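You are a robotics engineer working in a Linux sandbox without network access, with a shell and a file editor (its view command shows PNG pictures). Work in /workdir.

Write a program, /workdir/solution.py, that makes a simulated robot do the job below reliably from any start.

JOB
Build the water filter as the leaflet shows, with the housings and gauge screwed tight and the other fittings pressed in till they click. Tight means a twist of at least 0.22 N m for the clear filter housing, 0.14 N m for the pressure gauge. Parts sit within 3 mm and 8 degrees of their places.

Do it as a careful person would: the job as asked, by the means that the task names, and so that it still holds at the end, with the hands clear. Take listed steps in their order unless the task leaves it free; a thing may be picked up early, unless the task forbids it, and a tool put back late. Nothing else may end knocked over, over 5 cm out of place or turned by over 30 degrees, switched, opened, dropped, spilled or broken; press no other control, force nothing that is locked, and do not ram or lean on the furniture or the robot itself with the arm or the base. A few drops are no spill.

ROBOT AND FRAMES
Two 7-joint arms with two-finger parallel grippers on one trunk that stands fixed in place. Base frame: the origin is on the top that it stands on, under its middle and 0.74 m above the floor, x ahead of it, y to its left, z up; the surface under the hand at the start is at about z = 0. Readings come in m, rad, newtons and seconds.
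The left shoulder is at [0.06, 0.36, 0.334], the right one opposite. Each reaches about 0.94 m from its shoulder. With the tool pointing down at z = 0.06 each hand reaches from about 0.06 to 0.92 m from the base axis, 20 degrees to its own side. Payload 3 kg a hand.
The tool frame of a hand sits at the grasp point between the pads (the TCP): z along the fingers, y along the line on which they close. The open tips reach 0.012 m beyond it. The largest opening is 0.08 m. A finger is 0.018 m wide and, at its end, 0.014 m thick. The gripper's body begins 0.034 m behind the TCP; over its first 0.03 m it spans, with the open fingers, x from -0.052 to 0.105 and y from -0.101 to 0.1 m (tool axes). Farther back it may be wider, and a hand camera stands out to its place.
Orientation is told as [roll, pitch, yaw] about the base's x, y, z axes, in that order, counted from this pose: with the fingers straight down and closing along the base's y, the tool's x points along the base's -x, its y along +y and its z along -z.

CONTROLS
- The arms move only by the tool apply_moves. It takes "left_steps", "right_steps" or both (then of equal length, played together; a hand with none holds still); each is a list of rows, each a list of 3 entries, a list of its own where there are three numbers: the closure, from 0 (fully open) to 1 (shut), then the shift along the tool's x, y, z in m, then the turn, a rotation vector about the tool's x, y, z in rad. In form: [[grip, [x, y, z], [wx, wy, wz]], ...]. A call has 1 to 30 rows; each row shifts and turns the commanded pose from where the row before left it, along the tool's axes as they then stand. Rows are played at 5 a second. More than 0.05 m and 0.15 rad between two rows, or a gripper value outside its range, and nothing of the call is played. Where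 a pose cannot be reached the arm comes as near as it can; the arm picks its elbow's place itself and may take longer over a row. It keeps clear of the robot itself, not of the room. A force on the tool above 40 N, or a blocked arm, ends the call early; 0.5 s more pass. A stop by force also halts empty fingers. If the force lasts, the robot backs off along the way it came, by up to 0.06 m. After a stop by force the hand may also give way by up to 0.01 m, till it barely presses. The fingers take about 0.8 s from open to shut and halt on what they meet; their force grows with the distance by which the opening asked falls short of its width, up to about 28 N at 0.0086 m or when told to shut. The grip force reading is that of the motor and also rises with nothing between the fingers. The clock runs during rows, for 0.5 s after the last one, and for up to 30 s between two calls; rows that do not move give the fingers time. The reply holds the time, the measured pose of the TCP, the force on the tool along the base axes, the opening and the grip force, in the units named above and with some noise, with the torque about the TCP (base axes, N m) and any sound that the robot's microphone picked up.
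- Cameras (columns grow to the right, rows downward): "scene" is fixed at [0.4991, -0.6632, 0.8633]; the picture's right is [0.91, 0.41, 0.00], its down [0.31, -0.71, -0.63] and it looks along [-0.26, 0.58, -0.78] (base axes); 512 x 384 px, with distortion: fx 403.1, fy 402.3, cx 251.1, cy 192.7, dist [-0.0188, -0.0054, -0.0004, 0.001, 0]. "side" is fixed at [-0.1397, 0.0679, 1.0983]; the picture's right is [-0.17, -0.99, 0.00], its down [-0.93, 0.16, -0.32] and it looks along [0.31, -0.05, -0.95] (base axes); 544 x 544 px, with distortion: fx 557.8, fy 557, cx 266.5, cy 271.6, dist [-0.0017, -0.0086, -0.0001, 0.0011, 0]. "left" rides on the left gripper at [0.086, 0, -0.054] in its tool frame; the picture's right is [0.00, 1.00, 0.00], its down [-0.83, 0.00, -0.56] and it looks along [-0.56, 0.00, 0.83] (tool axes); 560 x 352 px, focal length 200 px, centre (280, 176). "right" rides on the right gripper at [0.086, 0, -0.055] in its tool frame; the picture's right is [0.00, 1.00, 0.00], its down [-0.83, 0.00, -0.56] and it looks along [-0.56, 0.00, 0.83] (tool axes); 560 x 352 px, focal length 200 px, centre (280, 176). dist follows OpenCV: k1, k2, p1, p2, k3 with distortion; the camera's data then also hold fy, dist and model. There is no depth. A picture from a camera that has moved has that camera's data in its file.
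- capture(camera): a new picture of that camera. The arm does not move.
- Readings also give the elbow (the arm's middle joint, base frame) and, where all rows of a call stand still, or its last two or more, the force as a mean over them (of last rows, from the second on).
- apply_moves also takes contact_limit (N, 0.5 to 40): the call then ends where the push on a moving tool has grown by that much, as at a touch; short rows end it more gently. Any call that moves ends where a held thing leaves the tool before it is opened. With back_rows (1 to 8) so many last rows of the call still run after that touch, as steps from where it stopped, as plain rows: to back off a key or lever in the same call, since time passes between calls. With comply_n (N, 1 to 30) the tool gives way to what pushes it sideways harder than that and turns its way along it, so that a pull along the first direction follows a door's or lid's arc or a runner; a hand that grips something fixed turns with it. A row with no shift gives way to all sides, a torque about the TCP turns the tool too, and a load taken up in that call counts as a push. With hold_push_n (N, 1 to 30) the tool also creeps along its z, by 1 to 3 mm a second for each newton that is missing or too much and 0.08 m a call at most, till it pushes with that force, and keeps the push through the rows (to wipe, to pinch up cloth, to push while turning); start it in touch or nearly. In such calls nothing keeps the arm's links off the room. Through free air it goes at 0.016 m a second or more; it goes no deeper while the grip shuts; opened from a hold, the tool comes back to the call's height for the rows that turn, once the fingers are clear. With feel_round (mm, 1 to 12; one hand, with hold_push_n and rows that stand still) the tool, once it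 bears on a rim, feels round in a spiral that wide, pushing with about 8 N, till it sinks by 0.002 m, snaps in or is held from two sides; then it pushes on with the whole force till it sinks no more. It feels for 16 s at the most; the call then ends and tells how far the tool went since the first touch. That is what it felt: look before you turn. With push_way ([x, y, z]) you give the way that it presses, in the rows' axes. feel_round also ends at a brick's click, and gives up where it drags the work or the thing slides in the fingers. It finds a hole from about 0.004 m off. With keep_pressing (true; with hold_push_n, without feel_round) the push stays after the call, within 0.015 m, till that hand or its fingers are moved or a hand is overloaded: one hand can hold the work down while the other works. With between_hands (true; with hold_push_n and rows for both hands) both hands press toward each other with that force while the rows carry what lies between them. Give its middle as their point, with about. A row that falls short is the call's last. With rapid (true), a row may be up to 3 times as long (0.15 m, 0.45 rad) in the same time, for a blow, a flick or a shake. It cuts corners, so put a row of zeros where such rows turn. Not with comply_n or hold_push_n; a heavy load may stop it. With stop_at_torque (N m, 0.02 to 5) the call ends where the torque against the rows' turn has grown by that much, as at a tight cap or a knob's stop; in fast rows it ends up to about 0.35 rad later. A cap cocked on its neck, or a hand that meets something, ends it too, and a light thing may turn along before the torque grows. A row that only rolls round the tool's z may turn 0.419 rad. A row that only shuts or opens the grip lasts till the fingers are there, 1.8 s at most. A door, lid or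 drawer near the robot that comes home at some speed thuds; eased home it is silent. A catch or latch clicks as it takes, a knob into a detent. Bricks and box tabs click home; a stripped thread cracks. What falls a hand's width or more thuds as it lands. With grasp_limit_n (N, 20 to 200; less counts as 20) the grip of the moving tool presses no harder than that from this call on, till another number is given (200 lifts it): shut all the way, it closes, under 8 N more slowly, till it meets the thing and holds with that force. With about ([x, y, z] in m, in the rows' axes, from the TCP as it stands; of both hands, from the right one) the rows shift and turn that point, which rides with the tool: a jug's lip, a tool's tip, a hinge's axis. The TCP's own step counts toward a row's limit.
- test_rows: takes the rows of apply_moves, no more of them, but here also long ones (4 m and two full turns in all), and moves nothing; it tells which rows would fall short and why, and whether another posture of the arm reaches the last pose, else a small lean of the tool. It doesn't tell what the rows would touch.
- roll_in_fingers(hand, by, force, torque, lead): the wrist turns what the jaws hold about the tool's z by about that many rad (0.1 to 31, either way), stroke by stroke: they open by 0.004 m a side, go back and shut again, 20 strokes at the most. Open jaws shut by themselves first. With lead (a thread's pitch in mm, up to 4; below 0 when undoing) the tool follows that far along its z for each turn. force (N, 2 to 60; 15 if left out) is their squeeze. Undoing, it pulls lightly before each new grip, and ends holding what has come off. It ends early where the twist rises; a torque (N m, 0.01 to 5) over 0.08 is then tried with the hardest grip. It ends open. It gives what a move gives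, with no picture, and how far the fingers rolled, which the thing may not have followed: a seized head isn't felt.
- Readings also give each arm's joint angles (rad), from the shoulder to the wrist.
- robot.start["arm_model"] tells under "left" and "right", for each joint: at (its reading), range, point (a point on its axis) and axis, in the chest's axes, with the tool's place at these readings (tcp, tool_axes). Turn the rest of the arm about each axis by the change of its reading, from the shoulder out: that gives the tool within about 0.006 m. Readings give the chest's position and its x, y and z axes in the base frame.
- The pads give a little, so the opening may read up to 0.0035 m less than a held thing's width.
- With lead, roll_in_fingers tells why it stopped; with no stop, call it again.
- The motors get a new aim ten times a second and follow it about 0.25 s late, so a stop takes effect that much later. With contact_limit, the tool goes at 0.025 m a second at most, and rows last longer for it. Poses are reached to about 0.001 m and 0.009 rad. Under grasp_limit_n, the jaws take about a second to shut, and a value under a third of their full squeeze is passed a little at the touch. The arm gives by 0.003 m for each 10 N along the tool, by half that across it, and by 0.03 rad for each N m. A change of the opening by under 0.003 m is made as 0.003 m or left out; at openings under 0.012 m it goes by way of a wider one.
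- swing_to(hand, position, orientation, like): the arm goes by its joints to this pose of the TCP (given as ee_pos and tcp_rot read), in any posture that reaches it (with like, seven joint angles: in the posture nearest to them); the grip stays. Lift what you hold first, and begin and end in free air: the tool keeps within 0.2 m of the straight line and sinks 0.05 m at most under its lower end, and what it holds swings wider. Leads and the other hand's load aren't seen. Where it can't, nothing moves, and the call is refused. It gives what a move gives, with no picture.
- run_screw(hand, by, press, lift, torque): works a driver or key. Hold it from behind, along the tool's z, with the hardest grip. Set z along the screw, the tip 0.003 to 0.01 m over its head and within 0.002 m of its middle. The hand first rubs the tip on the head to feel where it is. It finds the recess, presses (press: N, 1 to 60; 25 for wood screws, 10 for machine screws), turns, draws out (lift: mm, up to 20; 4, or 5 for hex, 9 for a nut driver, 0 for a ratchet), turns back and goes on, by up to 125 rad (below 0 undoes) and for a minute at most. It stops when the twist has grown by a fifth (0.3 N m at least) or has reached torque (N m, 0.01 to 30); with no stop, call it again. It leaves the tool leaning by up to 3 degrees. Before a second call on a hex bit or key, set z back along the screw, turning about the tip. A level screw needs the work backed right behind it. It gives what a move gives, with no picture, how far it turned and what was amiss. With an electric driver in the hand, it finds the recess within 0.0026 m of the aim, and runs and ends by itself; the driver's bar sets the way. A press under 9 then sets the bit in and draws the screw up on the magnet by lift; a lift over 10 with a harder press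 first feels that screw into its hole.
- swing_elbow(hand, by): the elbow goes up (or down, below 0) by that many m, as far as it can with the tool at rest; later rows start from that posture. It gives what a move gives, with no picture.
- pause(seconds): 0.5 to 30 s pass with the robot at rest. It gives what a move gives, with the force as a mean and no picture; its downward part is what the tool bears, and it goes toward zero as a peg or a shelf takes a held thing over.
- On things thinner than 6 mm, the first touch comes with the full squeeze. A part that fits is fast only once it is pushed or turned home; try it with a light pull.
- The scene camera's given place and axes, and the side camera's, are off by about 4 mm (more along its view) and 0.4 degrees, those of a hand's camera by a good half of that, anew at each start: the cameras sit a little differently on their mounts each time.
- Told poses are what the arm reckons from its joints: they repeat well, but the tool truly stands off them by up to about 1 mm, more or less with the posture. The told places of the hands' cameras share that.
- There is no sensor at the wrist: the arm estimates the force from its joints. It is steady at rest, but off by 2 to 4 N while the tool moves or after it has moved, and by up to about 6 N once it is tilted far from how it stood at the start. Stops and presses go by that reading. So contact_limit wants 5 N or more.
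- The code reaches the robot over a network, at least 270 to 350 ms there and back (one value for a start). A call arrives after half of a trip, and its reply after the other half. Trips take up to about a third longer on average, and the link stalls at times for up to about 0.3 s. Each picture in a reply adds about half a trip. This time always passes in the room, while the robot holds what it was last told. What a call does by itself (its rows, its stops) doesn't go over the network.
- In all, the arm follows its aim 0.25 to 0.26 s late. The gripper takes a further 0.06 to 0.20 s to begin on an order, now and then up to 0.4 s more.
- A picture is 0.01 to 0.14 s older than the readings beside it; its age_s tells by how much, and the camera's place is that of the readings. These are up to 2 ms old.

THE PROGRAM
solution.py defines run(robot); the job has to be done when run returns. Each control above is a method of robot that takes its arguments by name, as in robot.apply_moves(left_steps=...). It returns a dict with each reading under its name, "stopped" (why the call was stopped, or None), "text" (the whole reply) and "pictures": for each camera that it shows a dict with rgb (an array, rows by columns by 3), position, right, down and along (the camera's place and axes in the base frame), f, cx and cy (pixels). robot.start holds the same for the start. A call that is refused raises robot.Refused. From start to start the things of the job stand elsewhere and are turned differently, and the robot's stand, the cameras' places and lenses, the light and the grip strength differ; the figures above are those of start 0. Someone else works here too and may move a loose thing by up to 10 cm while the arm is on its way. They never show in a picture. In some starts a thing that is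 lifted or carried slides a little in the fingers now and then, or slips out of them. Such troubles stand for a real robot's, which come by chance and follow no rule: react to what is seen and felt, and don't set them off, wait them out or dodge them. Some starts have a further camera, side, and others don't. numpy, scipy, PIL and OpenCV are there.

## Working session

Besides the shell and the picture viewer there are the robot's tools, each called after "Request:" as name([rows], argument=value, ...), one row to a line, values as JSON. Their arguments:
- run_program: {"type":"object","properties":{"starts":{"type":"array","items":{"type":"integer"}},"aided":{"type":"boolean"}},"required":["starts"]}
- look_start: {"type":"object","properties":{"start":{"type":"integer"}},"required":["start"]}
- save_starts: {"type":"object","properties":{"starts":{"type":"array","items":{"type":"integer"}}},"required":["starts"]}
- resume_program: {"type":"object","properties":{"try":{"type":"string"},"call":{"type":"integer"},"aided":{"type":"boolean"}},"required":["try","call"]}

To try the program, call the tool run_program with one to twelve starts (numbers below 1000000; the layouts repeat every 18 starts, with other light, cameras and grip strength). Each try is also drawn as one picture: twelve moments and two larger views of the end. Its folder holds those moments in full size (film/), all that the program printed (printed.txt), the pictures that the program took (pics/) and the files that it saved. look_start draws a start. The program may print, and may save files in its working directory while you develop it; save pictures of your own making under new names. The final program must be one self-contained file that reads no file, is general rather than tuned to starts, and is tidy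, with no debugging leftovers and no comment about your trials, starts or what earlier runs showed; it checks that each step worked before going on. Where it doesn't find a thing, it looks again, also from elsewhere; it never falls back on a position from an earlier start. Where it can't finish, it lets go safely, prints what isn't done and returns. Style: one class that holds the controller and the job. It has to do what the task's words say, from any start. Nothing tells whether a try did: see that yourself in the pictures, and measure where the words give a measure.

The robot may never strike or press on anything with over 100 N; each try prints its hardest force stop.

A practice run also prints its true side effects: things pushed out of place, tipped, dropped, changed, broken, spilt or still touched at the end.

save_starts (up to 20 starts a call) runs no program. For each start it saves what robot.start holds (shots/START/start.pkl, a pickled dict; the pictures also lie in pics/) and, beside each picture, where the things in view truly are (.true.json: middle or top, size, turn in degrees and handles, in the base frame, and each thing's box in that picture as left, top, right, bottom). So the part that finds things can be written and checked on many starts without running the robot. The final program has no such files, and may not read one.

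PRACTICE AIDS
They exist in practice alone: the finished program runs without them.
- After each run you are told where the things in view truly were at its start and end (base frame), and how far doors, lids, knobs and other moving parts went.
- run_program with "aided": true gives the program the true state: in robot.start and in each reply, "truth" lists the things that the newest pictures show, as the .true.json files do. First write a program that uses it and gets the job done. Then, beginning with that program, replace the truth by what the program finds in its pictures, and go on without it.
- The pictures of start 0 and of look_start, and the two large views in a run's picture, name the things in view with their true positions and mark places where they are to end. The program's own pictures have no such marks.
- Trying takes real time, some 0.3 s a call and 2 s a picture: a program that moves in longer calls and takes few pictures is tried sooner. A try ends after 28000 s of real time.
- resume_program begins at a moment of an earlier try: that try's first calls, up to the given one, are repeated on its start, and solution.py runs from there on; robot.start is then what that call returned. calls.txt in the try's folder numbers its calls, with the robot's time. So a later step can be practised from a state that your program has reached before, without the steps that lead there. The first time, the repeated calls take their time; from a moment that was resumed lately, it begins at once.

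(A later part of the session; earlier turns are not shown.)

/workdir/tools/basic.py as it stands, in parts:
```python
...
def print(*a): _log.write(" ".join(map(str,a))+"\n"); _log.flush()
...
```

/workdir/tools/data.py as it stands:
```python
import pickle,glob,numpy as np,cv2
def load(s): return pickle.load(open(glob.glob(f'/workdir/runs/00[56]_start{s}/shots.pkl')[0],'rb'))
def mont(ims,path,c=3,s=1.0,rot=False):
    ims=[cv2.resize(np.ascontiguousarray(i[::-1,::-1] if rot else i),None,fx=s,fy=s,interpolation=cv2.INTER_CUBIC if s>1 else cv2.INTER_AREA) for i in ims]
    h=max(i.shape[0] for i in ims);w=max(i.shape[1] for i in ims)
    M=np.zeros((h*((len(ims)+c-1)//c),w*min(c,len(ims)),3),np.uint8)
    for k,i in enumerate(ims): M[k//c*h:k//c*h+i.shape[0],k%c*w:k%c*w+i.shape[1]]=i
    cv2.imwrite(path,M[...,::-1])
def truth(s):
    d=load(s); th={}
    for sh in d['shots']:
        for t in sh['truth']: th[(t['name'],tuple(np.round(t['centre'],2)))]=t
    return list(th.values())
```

View /workdir/start0/pics/000_scene.png

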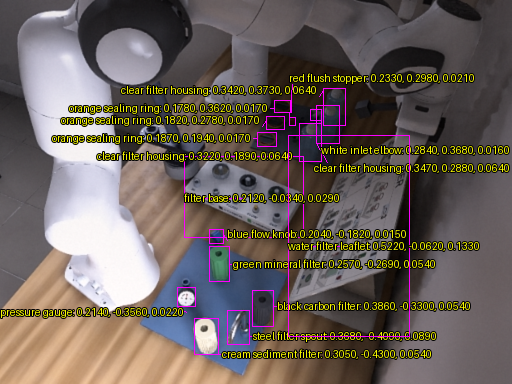

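```bash
cd /workdir && export OMP_NUM_THREADS=1 && cat > tools/t.py <<'E'
from lib import *
d=pickle.load(open('/workdir/runs/004_start4/shots.pkl','rb'))
print(len(d)); 
for k,s in enumerate(d): print(k, type(s), s.keys() if isinstance(s,dict) else [type(x) for x in s])
E
cd tools && python t.py | head -8; ls ../runs/004_start4/pics; head -c 4200 ../view/truths.txt
```

```text
19
0 <class 'dict'> dict_keys(['tag', 'h', 'pic', 'truth', 'read'])
1 <class 'dict'> dict_keys(['tag', 'h', 'pic', 'truth', 'read'])
2 <class 'dict'> dict_keys(['tag', 'h', 'pic', 'truth', 'read'])
3 <class 'dict'> dict_keys(['tag', 'h', 'pic', 'truth', 'read'])
4 <class 'dict'> dict_keys(['tag', 'h', 'pic', 'truth', 'read'])
5 <class 'dict'> dict_keys(['tag', 'h', 'pic', 'truth', 'read'])
6 <class 'dict'> dict_keys(['tag', 'h', 'pic', 'truth', 'read'])
000_left.json
000_left.png
000_right.json
000_right.png
000_scene.json
000_scene.png
000_side.json
000_side.png
005_left.json
005_left.png
008_left.json
008_left.png
010_left.json
010_left.png
013_left.json
013_left.png
018_left.json
018_left.png
020_left.json
020_left.png
024_left.json
024_left.png
028_left.json
028_left.png
033_right.json
033_right.png
037_right.json
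037_right.png
039_right.json
039_right.png
042_right.json
042_right.png
044_right.json
044_right.png
046_right.json
046_right.png
049_right.json
049_right.png
051_right.json
051_right.png
053_right.json
053_right.png
058_right.json
058_right.png
063_right.json
063_right.png
START 0 [0.4678, 0.4718, 0.338] [0.5503, -0.0128, 0.3076] [-0.0001, -0.0, 0.334] [1.0, 0.0004, 0.0] [ 0.4991 -0.6632  0.8633] [-0.1397  0.0679  1.0983]
    black carbon filter      [0.386, -0.33, 0.054] [0.04, 0.04, 0.092] -176.0 0 [0.008, 0.1] {}
    blue flow knob           [0.204, -0.182, 0.015] [0.03, 0.03, 0.021] 157.0 90 [-0.006, 0.036] {}
    clear filter housing     [0.322, 0.189, 0.064] [0.056, 0.056, 0.112] -165.0 0 [0.008, 0.12] {}
    clear filter housing     [0.342, 0.373, 0.064] [0.056, 0.056, 0.112] -87.0 0 [0.008, 0.12] {}
    clear filter housing     [0.347, 0.288, 0.064] [0.056, 0.056, 0.112] -87.0 0 [0.008, 0.12] {}
    cream sediment filter    [0.305, -0.43, 0.054] [0.04, 0.04, 0.092] 100.0 0 [0.008, 0.1] {}
    filter base              [0.212, -0.034, 0.029] [0.29, 0.14, 0.058] -5.0 0 [0.0, 0.058] {}
    green mineral filter     [0.257, -0.269, 0.054] [0.04, 0.04, 0.092] 101.0 0 [0.008, 0.1] {}
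    orange sealing ring      [0.178, 0.362, 0.017] [0.056, 0.056, 0.004] -87.0 0 [0.015, 0.019] {}
    orange sealing ring      [0.182, 0.278, 0.017] [0.056, 0.056, 0.004] -87.0 0 [0.015, 0.019] {}
    orange sealing ring      [0.187, 0.194, 0.017] [0.056, 0.056, 0.004] -87.0 0 [0.015, 0.019] {}
    pressure gauge           [0.214, -0.356, 0.022] [0.04, 0.04, 0.034] -127.0 51 [-0.01, 0.054] {}
    red flush stopper        [0.233, 0.298, 0.021] [0.016, 0.016, 0.026] 48.0 0 [0.008, 0.034] {}
    steel filter spout       [0.368, -0.409, 0.089] [0.073, 0.019, 0.16] -90.0 5 [0.006, 0.171] {}
    water filter leaflet     [0.522, -0.062, 0.133] [0.42, 0.193, 0.265] -90.0 0 [0.0, 0.265] {}
    white inlet elbow        [0.284, 0.368, 0.016] [0.037, 0.018, 0.039] 63.0 90 [0.006, 0.027] {}
START 1 [0.3413, 0.5005, 0.2577] [0.5571, 0.056, 0.3513] [0.0001, 0.0, 0.334] [1.0, 0.0004, 0.0] [ 0.5317 -0.5095  0.8424] [-0.1371 -0.2856  0.9302]
    black carbon filter      [0.396, -0.26, 0.054] [0.04, 0.04, 0.092] 72.0 0 [0.008, 0.1] {}
    blue flow knob           [0.278, -0.064, 0.019] [0.03, 0.03, 0.021] 44.0 0 [0.008, 0.029] {}
    clear filter housing     [0.353, 0.226, 0.039] [0.056, 0.056, 0.112] 151.0 78 [-0.008, 0.087] {}
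    clear filter housing     [0.44, 0.505, 0.064] [0.056, 0.056, 0.112] -94.0 0 [0.008, 0.12] {}
    clear filter housing     [0.443, 0.297, 0.064] [0.056, 0.056, 0.112] -121.0 0 [0.008, 0.12] {}
    cream sediment filter    [0.483, -0.013, 0.02] [0.04, 0.04, 0.092] -11.0 90 [-0.007, 0.047] {}
    filter base              [0.325, 0.104, 0.029] [0.29, 0.14, 0.058] -4.0 0 [0.0, 0.058] {}
    green mineral filter     [0.253, -0.287, 0.054] [0.04, 0.04, 0.092] -46.0 0 [0.008, 0.1] {}
    grey parts board         [0.354, 0.425, 0.011] [0.25, 0.25, 0.022] -94.0 0 [0.0, 0.022] {}
    orange sealing ring      [0.263, 0.347, 0.017] [0.056, 0.056, 0.004] -94.0 0 [0.015, 0.019] {}
    orange sealing ring      [0.269, 0.431, 0.017] [0.056, 0.056, 0.004] -94.0 0 [0.015, 0.019] {}
    orange sealing ring      [0.275, 0.515, 0.017] [0.056, 0.056, 0.004] -94.0 0 [0.015, 0.019] {}
    pressure gauge           [0.263, -0.181, 0.025] [0.04, 0.04, 0.034] -85.0 0 [0.008, 0.042] {}
    red flush stopper        [0.367, 0.411, 0.021] [0.016, 0.016, 0.026] -142.0 0 [0.008, 0.034] {}
    steel filter spout       [0.456, -0.276, 0.089] [0.073, 0.019, 0.16] -96.0 4 [0.007, 0.171] {}
    white inlet elbow        [0.383, 0.534, 0.016] [0.037, 0.018, 0.039] 30.0 90 [0.006, 0.027] {}
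START 2 [0.5072, 0.44, 0.3043] [0.599, -0.1015, 0.2947] [0.0001, -0.0, 0.3341] [1.0, 0.0, 0.0] [ 0.4869 -0.7503  0.6622] [0.0154 0.1526 1.1144]
    black carbon filter      [0.374, -0.394, 0.054] [0.04, 0.04, 0.092] -171.0 0 [0.008, 0.1] {}
    blue flow knob           [0.271, -0.165, 0.019] [0.03, 0.03, 0.021] -92.0 0 [0.008, 0.029] {}
    clear filter housing     [0.362, 0.51, 0.028] [0.056, 0.056, 0.112] 91.0 90 [-0.001, 0.056] {}
    clear filter housing     [0.446, 0.514, 0.028] [0.056, 0.056, 0.112] 179.0 90 [-0.012, 0.068] {}
    clear filter housing     [0.464, 0.225, 0.064] [0.056, 0.056, 0.112] -13.0 0 [0.008, 0.12] {}
    cream sediment filter    [0.43, -0.192, 0.054] [0.04, 0.04, 0.092] -107.0 0 [0.008, 0.1] {}
    filter base              [0.33
```

```bash
cd /workdir && export OMP_NUM_THREADS=1 && cat > tools/t.py <<'E'
from lib import *
d=pickle.load(open('/workdir/runs/004_start4/shots.pkl','rb'))
def g(im): im=im.astype(float); return np.clip(im*240/np.percentile(im,99),0,255).astype(np.uint8)
mont([g(d[k]['pic']['rgb']) for k in (4,5,6,7,12,15,17,18)],'/workdir/view/a.png',2,1.6)
print([s['tag'] for s in d])
E
cd tools && python t.py
```

```text
['hand_side', 'hand_front', 'hand_front_shut', 'hand_front_open', 'mat', 'ring', 'elbow', 'housing', 'base', 'base', 'base', 'base', 'base', 'base', 'base', 'base', 'base', 'mat', 'knob']
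```

View /workdir/view/a.png

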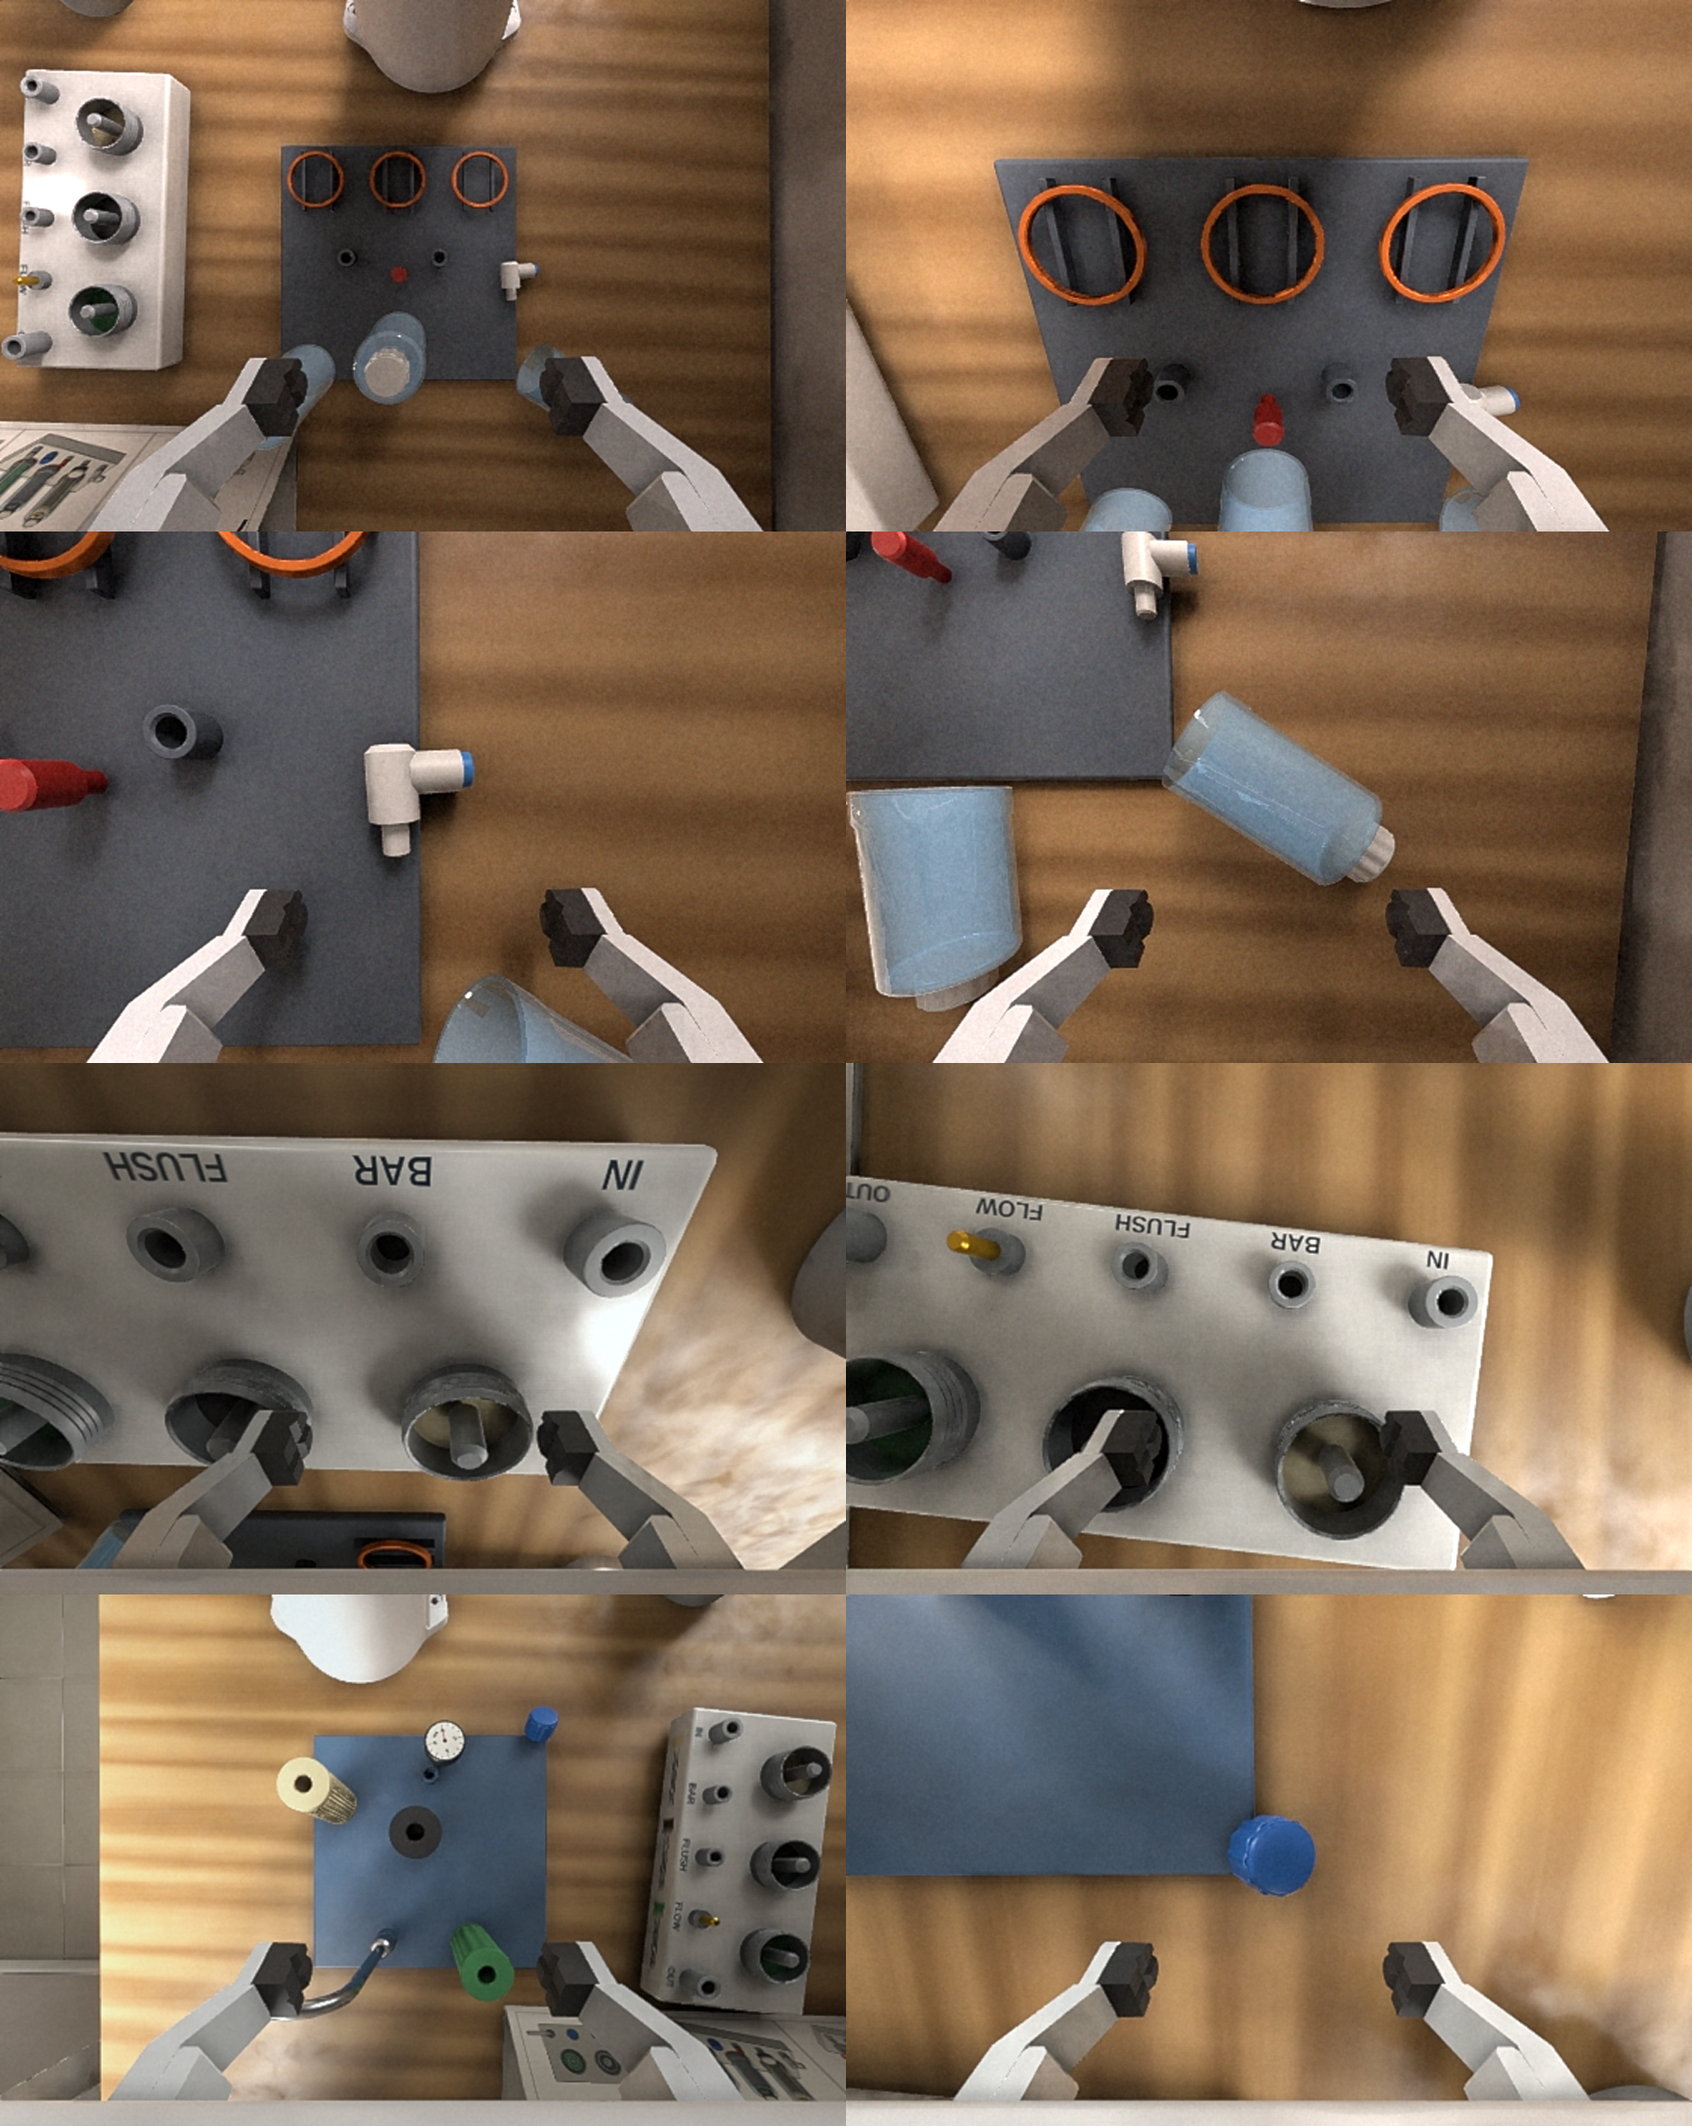

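View /workdir/view/side0.png

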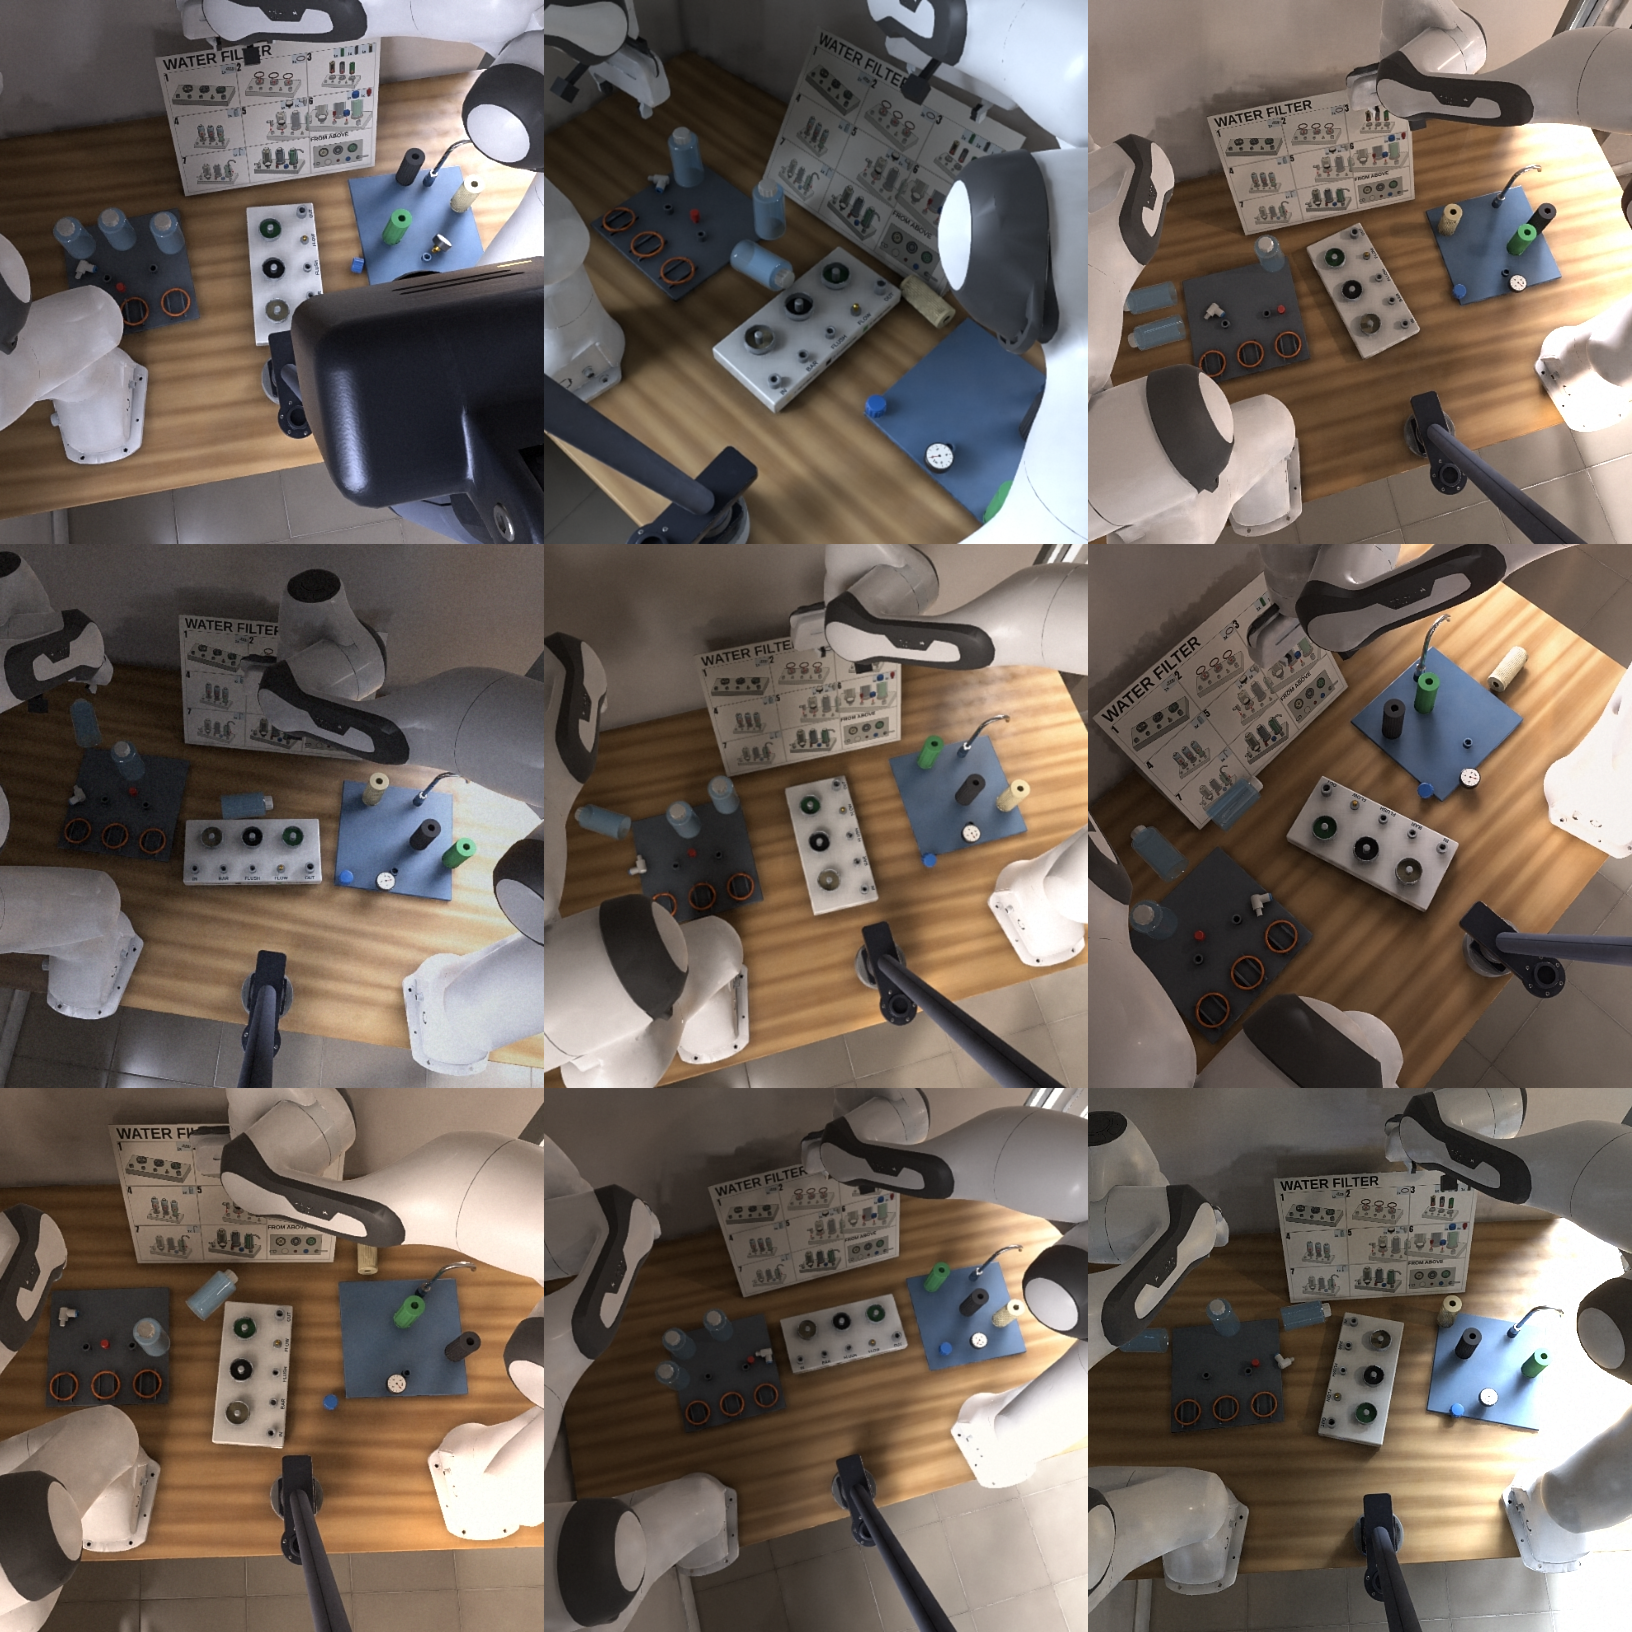

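```bash
cd /workdir && export OMP_NUM_THREADS=1 && cat > tools/t.py <<'E'
from lib import *
for s in (7,):
    for t in sorted(truth(s),key=lambda t:t['name']): print(t)
    c=pickle.load(open('/workdir/view/cal.pkl','rb'))[s]; print(c['base'].round(5)); print(c['left'].round(4),c['right'].round(4))
d=load(7)
print(d['start']['arm_model'])
print(d['start'].keys())
print(d['log'][3]['text'])
E
cd tools && python t.py; cat ../solution.py | tail -22
```

```text
{'name': 'black carbon filter', 'centre': [0.344, -0.406, 0.054], 'size': [0.04, 0.04, 0.092], 'yaw': -179.0, 'tilt': 0, 'foot_top_z': [0.008, 0.1]}
{'name': 'blue flow knob', 'centre': [0.258, -0.314, 0.019], 'size': [0.03, 0.03, 0.021], 'yaw': -94.0, 'tilt': 0, 'foot_top_z': [0.008, 0.029]}
{'name': 'blue parts board', 'centre': [0.332, -0.398, 0.015], 'size': [0.25, 0.25, 0.029], 'yaw': -94.0, 'tilt': 0, 'foot_top_z': [0.0, 0.029]}
{'name': 'clear filter housing', 'centre': [0.43, 0.309, 0.064], 'size': [0.056, 0.056, 0.112], 'yaw': -91.0, 'tilt': 0, 'foot_top_z': [0.008, 0.12]}
{'name': 'clear filter housing', 'centre': [0.452, 0.208, 0.064], 'size': [0.056, 0.056, 0.112], 'yaw': 147.0, 'tilt': 0, 'foot_top_z': [0.008, 0.12]}
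{'name': 'clear filter housing', 'centre': [0.359, 0.339, 0.064], 'size': [0.056, 0.056, 0.112], 'yaw': 2.0, 'tilt': 0, 'foot_top_z': [0.008, 0.12]}
{'name': 'cream sediment filter', 'centre': [0.295, -0.476, 0.054], 'size': [0.04, 0.04, 0.092], 'yaw': -127.0, 'tilt': 0, 'foot_top_z': [0.008, 0.1]}
{'name': 'filter base', 'centre': [0.361, -0.082, 0.029], 'size': [0.29, 0.14, 0.058], 'yaw': -91.0, 'tilt': 0, 'foot_top_z': [0.0, 0.058]}
{'name': 'green mineral filter', 'centre': [0.431, -0.34, 0.054], 'size': [0.04, 0.04, 0.092], 'yaw': -3.0, 'tilt': 0, 'foot_top_z': [0.008, 0.1]}
{'name': 'grey parts board', 'centre': [0.349, 0.224, 0.011], 'size': [0.25, 0.25, 0.022], 'yaw': -91.0, 'tilt': 0, 'foot_top_z': [0.0, 0.022]}
{'name': 'orange sealing ring', 'centre': [0.265, 0.31, 0.017], 'size': [0.056, 0.056, 0.004], 'yaw': -91.0, 'tilt': 0, 'foot_top_z': [0.015, 0.019]}
{'name': 'orange sealing ring', 'centre': [0.264, 0.226, 0.017], 'size': [0.056, 0.056, 0.004], 'yaw': -91.0, 'tilt': 0, 'foot_top_z': [0.015, 0.019]}
{'name': 'orange sealing ring', 'centre': [0.263, 0.142, 0.017], 'size': [0.056, 0.056, 0.004], 'yaw': -91.0, 'tilt': 0, 'foot_top_z': [0.015, 0.019]}
{'name': 'pressure gauge', 'centre': [0.252, -0.392, 0.027], 'size': [0.04, 0.04, 0.034], 'yaw': -94.0, 'tilt': 0, 'foot_top_z': [0.01, 0.044]}
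{'name': 'red flush stopper', 'centre': [0.355, 0.155, 0.021], 'size': [0.016, 0.016, 0.026], 'yaw': 177.0, 'tilt': 0, 'foot_top_z': [0.008, 0.034]}
{'name': 'steel filter spout', 'centre': [0.418, -0.48, 0.089], 'size': [0.073, 0.019, 0.16], 'yaw': -94.0, 'tilt': 4, 'foot_top_z': [0.007, 0.171]}
{'name': 'water filter leaflet', 'centre': [0.624, -0.073, 0.133], 'size': [0.42, 0.193, 0.265], 'yaw': -89.0, 'tilt': 0, 'foot_top_z': [0.0, 0.265]}
{'name': 'white inlet elbow', 'centre': [0.357, 0.122, 0.016], 'size': [0.037, 0.018, 0.039], 'yaw': -6.0, 'tilt': 90, 'foot_top_z': [0.006, 0.027]}
[[-0.02551  0.99967  0.       0.36123]
 [-0.99967 -0.02551 -0.      -0.08186]
 [-0.      -0.       1.      -0.     ]
 [ 0.       0.       0.       1.     ]]
[[ 1.0e+00  1.0e-04 -4.0e-04  8.0e-04]
 [-1.0e-04  1.0e+00  5.2e-03  1.6e-03]
 [ 4.0e-04 -5.2e-03  1.0e+00  1.0e-04]
 [ 0.0e+00  0.0e+00  0.0e+00  1.0e+00]] [[ 1.0e+00  6.0e-04  4.0e-04 -9.0e-04]
 [-6.0e-04  1.0e+00  6.0e-04  2.0e-04]
 [-4.0e-04 -6.0e-04  1.0e+00 -1.3e-03]
 [ 0.0e+00  0.0e+00  0.0e+00  1.0e+00]]
{'left': {'at': [-0.00297, -0.24941, 0.07505, 2.2904, 0.02077, 1.10008, 0.06039], 'range': [[-2.86234, 2.86234], [-1.72788, 1.72788], [-2.86234, 2.86234], [0.10472, 3.03687], [-2.86234, 2.86234], [-0.57596, 3.12414], [-3.64774, 2.07694]], 'point': [[0.06, 0.36, 0.0], [0.06, 0.36, 0.0], [-0.018, 0.3598, 0.3063], [0.0618, 0.3538, 0.3266], [0.4406, 0.3292, 0.2259], [0.4406, 0.3292, 0.2259], [0.5284, 0.3239, 0.1189]], 'axis': [[0.0, 0.0, -1.0], [-0.0029, 1.0, 0.0], [0.2468, 0.0007, -0.9691], [0.0698, 0.9974, 0.0185], [-0.8896, 0.0538, 0.4536], [0.0604, 0.9982, 0.0001], [0.0, -0.0001, 1.0]], 'slides': [False, False, False, False, False, False, False], 'tcp': [0.5284, 0.3239, 0.0189], 'tool_axes': [[-1.0, 0.0001, 0.0], [0.0001, 1.0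, 0.0001], [0.0, 0.0001, -1.0]]}, 'right': {'at': [0.27157, 0.25395, 0.06999, 1.90189, -0.02112, 0.98681, 0.35046], 'range': [[-2.86234, 2.86234], [-1.72788, 1.72788], [-2.86234, 2.86234], [0.10472, 3.03687], [-2.86234, 2.86234], [-0.57596, 3.12414], [-3.64774, 2.07694]], 'point': [[0.06, -0.36, 0.0], [0.06, -0.36, 0.0], [0.1365, -0.3387, 0.3059], [0.2117, -0.3118, 0.2852], [0.5558, -0.1877, 0.1422], [0.5558, -0.1877, 0.1422], [0.6384, -0.1574, 0.0351]], 'axis': [[0.0, 0.0, 1.0], [-0.2683, 0.9633, 0.0], [0.242, 0.0674, 0.9679], [-0.3328, 0.9428, 0.0176], [0.7832, 0.2867, -0.5517], [-0.3438, 0.939, -0.0001], [-0.0003, -0.0002, -1.0]], 'slides': [False, False, False, False, False, False, False], 'tcp': [0.6383, -0.1574, -0.0649], 'tool_axes': [[-1.0, -0.0006, 0.0003], [-0.0006, 1.0, -0.0002], [-0.0003, -0.0002, -1.0]]}}
dict_keys(['stopped', 'text', 'time', 'left_ee_pos', 'left_tcp_rot', 'left_contact_force', 'left_moment', 'left_opening', 'left_grip_force', 'left_joint angles', 'left_elbow', 'right_ee_pos', 'right_tcp_rot', 'right_contact_force', 'right_moment', 'right_opening', 'right_grip_force', 'right_joint angles', 'right_elbow', 'chest position', 'chest axes', 'truth', 'pictures', 'arm_model'])
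time: 6.7
left_ee_pos: [0.3797, 0.3997, 0.3402]
left_tcp_rot: [0.0, 0.0, 0.0]
left_contact_force: [1.8, -0.5, -0.1]
left_moment: [0.17, 0.21, 0.4]
left_opening: 0.08
left_grip_force: 0.0
left_joint angles: [-0.073, -0.737, -0.045, 2.714, -0.031, 1.164, -0.094]
left_elbow: [-0.0911, 0.3529, 0.6239]
right_ee_pos: [0.3798, -0.2998, 0.34]
right_tcp_rot: [0.002, -0.004, 0.0]
right_contact_force: [0.1, -0.7, -1.5]
right_moment: [0.05, 0.02, -0.06]
right_opening: 0.08
right_grip_force: 0.0
right_joint angles: [0.197, -0.726, -0.01, 2.71, -0.005, 1.154, 0.192]
right_elbow: [-0.0848, -0.3901, 0.6251]
right joints allow a turn about the tool's z of: [2.618, -4.887]
chest position: [-0.0, -0.0002, 0.3339]
chest axes: [[1.0, -0.0001, 0.0], [0.0001, 1.0, 0.0], [0.0, 0.0, 1.0]]
        s.go(h,s.campose(h,np.array(target)-al*dist,R),R)
        return s.r.capture(camera=h)
import pickle
def run(robot):
    b=B(robot); shots=[]
    D=math.radians
    def cam(yaw,elev): return Rz(D(yaw))@Ry(D(elev-55.8))@R0
    def shot(h,c,R,tag):
        b.go(h,b.campose(h,c,R),R,step=0.049,turn=0.148)
        r=robot.capture(camera=h)
        shots.append(dict(tag=tag,h=h,pic=r['pictures'][h],truth=r.get('truth'),read=b.log[-1]))
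    for h,y in (('left',0.4),('right',-0.3)):
        p=b.cmd[h][0].copy(); p[2]=0.37
        b.go(h,p,R0); b.go(h,[0.38,y,0.34],R0)
    for h,sg in (('left',1),('right',-1)):
        shot(h,[0.30,0.02,0.31],cam(-sg*20,80),'base')
        shot(h,[0.30,0.02+sg*0.1,0.29],cam(-sg*90,70),'base')
        shot(h,[0.33,sg*0.2,0.33],cam(0,85),'survey')
        shot(h,[0.29,sg*0.34,0.33],cam(0,80),'survey')
        shot(h,[0.42,sg*0.47,0.33],cam(0,85),'survey')
        shot(h,[0.40,sg*0.52,0.33],cam(-sg*80,75),'survey')
    pickle.dump(dict(shots=shots,log=b.log,start=robot.start),open('shots.pkl','wb'))
```

```bash
cd /workdir && cat > tools/exp.py <<'E'
import numpy as np, math, pickle, os, time
from scipy.spatial.transform import Rotation as Rot
_log=open("log.txt","w")
def print(*a): _log.write(" ".join(map(str,a))+"\n"); _log.flush()
np.set_printoptions(suppress=True,linewidth=200)
R0=np.diag([-1.,1.,-1.]); D=math.radians
def rv(v): return Rot.from_rotvec(v).as_matrix()
def Rz(a): return rv([0,0,D(a)])
def Ry(a): return rv([0,D(a),0])
def Rx(a): return rv([D(a),0,0])
def cam(yaw,elev): return Rz(yaw)@Ry(elev-55.8)@R0
KNOWN=('time','left_','right_','chest','left joints allow','right joints allow')
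class B:
    def __init__(s,robot):
        s.r=robot; s.last=robot.start; s.cmd={}; s.shots=[]; s.g={h:1-s.last[h+'_opening']/0.08 for h in ('left','right')}; s.t0=time.time()
        for h in ('left','right'): s.cmd[h]=s.pose(h)
    def pose(s,h):
        return np.array(s.last[h+'_ee_pos']), Rot.from_euler('xyz',s.last[h+'_tcp_rot']).as_matrix()@R0
    def rows(s,h,p,R,step=0.04,turn=0.14):
        p0,Ra=s.cmd[h]; p=np.array(p,float)
        w=Rot.from_matrix(Ra.T@R).as_rotvec()
        n=max(1,math.ceil(np.linalg.norm(p-p0)/step-1e-6),math.ceil(np.linalg.norm(w)/turn))
        return [[s.g[h],((Ra@rv(w*i/n)).T@(p-p0)/n).tolist(),(w/n).tolist()] for i in range(n)]
    def tell(s,h,tag):
        L=s.last; q,Q=s.pose(h); p,R=s.cmd[h]
        extra=[l for l in L['text'].split('\n') if not l.startswith(KNOWN)]
        print(f"{L['time']:6.1f} {h[0]} {tag}",'pos',np.round(q*1000,1),'err',np.round((q-p)*1000,1),np.round(Rot.from_matrix(Q@R.T).as_rotvec(),3),'F',L[h+'_contact_force'],'M',L[h+'_moment'],'op',L[h+'_opening'],L[h+'_grip_force'],*extra)
    def go(s,h,p,R=None,step=0.049,turn=0.148,tag='',still=0,**k):
        R=s.cmd[h][1] if R is None else R
        rows=s.rows(h,p,R,step,turn)+[[s.g[h],[0,0,0],[0,0,0]]]*still
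        for i in range(0,len(rows),30):
            s.last=s.r.apply_moves(**{h+'_steps':rows[i:i+30]},**k)
            if s.last['stopped']: break
        s.cmd[h]=(np.array(p,float),R); s.tell(h,tag)
        if s.last['stopped'] or 'hold_push_n' in k or 'comply_n' in k: s.cmd[h]=s.pose(h)
        return s.last
    def by(s,h,d,**k): return s.go(h,s.cmd[h][0]+np.array(d),**k)
    def grip(s,h,w,**k):
        s.g[h]=1-w/0.08; return s.by(h,[0,0,0],tag=f'grip{w}',**k)
    def call(s,name,h,**k):
        s.last=getattr(s.r,name)(hand=h,**k); s.tell(h,name+str(k)); s.cmd[h]=s.pose(h); s.g[h]=max(0,1-s.last[h+'_opening']/0.08) if name=='roll_in_fingers' else s.g[h]; return s.last
    def campose(s,h,c,R): return np.array(c)-R@np.array([0.086,0,-0.054])
    def aim(s,h,target,dist,R):
        s.go(h,s.campose(h,np.array(target)-R@np.array([-0.5626,0,0.8268])*dist,R),R)
    def shot(s,h,tag='',show=()):
        r=s.r.capture(camera=h)
        s.shots.append(dict(tag=tag,h=h,pic=r['pictures'][h],truth=r.get('truth'),read={k:v for k,v in s.last.items() if k not in('pictures','truth')}))
        print('  shot',len(s.shots)-1,h,tag,[(t['name'].split()[-1],t['centre'],t['yaw'],t['tilt']) for t in r.get('truth') or [] if any(n in t['name'] for n in show)])
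        pickle.dump(s.shots,open('shots.pkl','wb'))
        return r.get('truth')
    def home(s):
        for h,y in (('left',0.4),('right',-0.3)):
            p=s.cmd[h][0].copy(); p[2]=0.37
            s.go(h,p,R0); s.go(h,[0.38,y,0.34],R0)
BASE7=np.array([[-0.02551,0.99967,0,0.36123],[-0.99967,-0.02551,0,-0.08186],[0,0,1,0]])
def on(x,y,z,T=BASE7): return T@np.array([x/1000,y/1000,z/1000,1])
E
cat > /tmp/e.py <<'E'
def run(robot):
    b=B(robot); b.home(); L,R='left','right'; print(os.getcwd())
    c=on(-86,24,0)
    b.aim(R,c+[0,0,0.045],0.25,cam(-90-20,40)@Rz(0)) if False else None
    # ring pinched from outside
    b.g[L]=1-0.066/0.08
    b.go(L,[0.263,0.142,0.2],R0); b.go(L,[0.263,0.142,0.024],R0)
    b.shot(L,'before grip',['ring'])
    for w in (0.055,0.052):
        b.grip(L,w); b.shot(L,'grip')
    b.go(L,[0.263,0.142,0.10]); b.shot(L,'lifted',['ring'])
    b.go(L,c+[0,0,0.10],Rz(-90)@R0); b.go(L,c+[0,0,0.066]); b.shot(L,'over collar',['ring'])
    for k in range(14):
        r=b.by(L,[0,0,-0.002],tag='down')
        if k in (4,8): b.shot(L,'down',['ring'])
        if r['stopped'] or r['left_contact_force'][2]>20: break
    b.shot(L,'down',['ring','base'])
    b.grip(L,0.064); b.by(L,[0,0,0.04]); b.shot(L,'released',['ring','base'])
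    b.go(L,[0.3,0.2,0.25],R0)
    # cartridge
    b.go(R,[0.295,-0.476,0.26],R0); b.go(R,[0.295,-0.476,0.087],R0); b.grip(R,0); b.by(R,[0,0,0.19]); b.shot(R,'cart',['cream'])
    b.go(R,c+[0,0,0.25],Rz(45)@R0); b.go(R,c+[0,0,0.142]); b.shot(R,'over',['cream'])
    for k in range(22):
        r=b.by(R,[0,0,-0.002],tag='down')
        if r['stopped'] or r['right_contact_force'][2]>28: break
    b.shot(R,'down',['cream','base'])
    b.grip(R,0.07); b.by(R,[0,0,0.1]); b.shot(R,'released',['cream','base'])
    b.go(R,[0.35,-0.35,0.3],R0)
    # housing
    b.g[L]=0
    b.go(L,[0.452,0.208,0.25],R0); b.go(L,[0.452,0.208,0.118],R0); b.shot(L,'housing',['housing']); b.grip(L,0); b.by(L,[0,0,0.16]); b.shot(L,'held',['housing'])
    b.go(L,c+[0,0,0.27],R0); b.go(L,c+[0,0,0.17],contact_limit=8)
    for k in range(14):
        r=b.by(L,[0,0,-0.002],tag='down')
        if r['stopped'] or r['left_contact_force'][2]>6: break
    b.shot(L,'down',['housing','base'])
    for k in range(3):
        b.go(L,b.cmd[L][0],Rz(-50)@b.cmd[L][1],turn=0.3,hold_push_n=6,tag='turn'); b.shot(L,'turned',['housing','base'])
    for k in range(3):
        r=b.call('roll_in_fingers',L,by=6.3,force=25,torque=0.35,lead=3); b.shot(L,'rolled',['housing','base'])
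E
cat tools/exp.py /tmp/e.py > solution.py
```

```text
(no output)
```

Request:
run_program(starts=[7], aided=true)

```text
start 7: the program ran to its end; ended at 220 s after 99 calls; force stops 0; side effects: none; picture: runs/007_start7/film.png
truly, at the start (base frame, m): filter base middle [0.361, -0.082, 0.029], turned -91.0 degrees; orange sealing ring middle [0.265, 0.31, 0.017], turned -91.0 degrees; cream sediment filter middle [0.295, -0.476, 0.054], turned -127.0 degrees; orange sealing ring middle [0.264, 0.226, 0.017], turned -91.0 degrees; black carbon filter middle [0.344, -0.406, 0.054], turned -179.0 degrees; orange sealing ring middle [0.263, 0.142, 0.017], turned -91.0 degrees; green mineral filter middle [0.431, -0.34, 0.054], turned -3.0 degrees; clear filter housing middle [0.43, 0.309, 0.064], turned -91.0 degrees; clear filter housing middle [0.452, 0.208, 0.064], turned 147.0 degrees; clear filter housing middle [0.359, 0.339, 0.064], turned 2.0 degrees; white inlet elbow middle [0.357, 0.122, 0.016], turned -6.0 degrees; pressure gauge middle [0.252, -0.392, 0.027], turned -94.0 degrees; red flush stopper middle [0.355, 0.155, 0.021], turned 177.0 degrees; blue flow knob middle [0.258, -0.314, 0.019], turned -94.0 degrees; steel filter spout middle [0.418, -0.48, 0.089], turned -94.0 degrees; water filter leaflet middle [0.624, -0.073, 0.133], turned -89.0 degrees
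truly, at the end (base frame, m): filter base middle [0.361, -0.081, 0.029], turned -91.0 degrees; orange sealing ring middle [0.265, 0.31, 0.017], turned -91.0 degrees; cream sediment filter middle [0.388, 0.004, 0.083], turned -81.0 degrees; orange sealing ring middle [0.264, 0.226, 0.017], turned -91.0 degrees; black carbon filter middle [0.344, -0.406, 0.054], turned -179.0 degrees; orange sealing ring middle [0.265, 0.144, 0.017], turned -90.0 degrees; green mineral filter middle [0.431, -0.34, 0.054], turned -3.0 degrees; clear filter housing middle [0.43, 0.309, 0.064], turned -91.0 degrees; clear filter housing middle [0.387, 0.004, 0.094], turned 149.0 degrees; clear filter housing middle [0.359, 0.339, 0.064], turned 2.0 degrees; white inlet elbow middle [0.357, 0.122, 0.016], turned -6.0 degrees; pressure gauge middle [0.252, -0.392, 0.027], turned -94.0 degrees; red flush stopper middle [0.355, 0.155, 0.021], turned 177.0 degrees; blue flow knob middle [0.258, -0.314, 0.019], turned -94.0 degrees; steel filter spout middle [0.419, -0.481, 0.089], turned -94.0 degrees; water filter leaflet middle [0.624, -0.073, 0.133], turned -89.0 degrees
```

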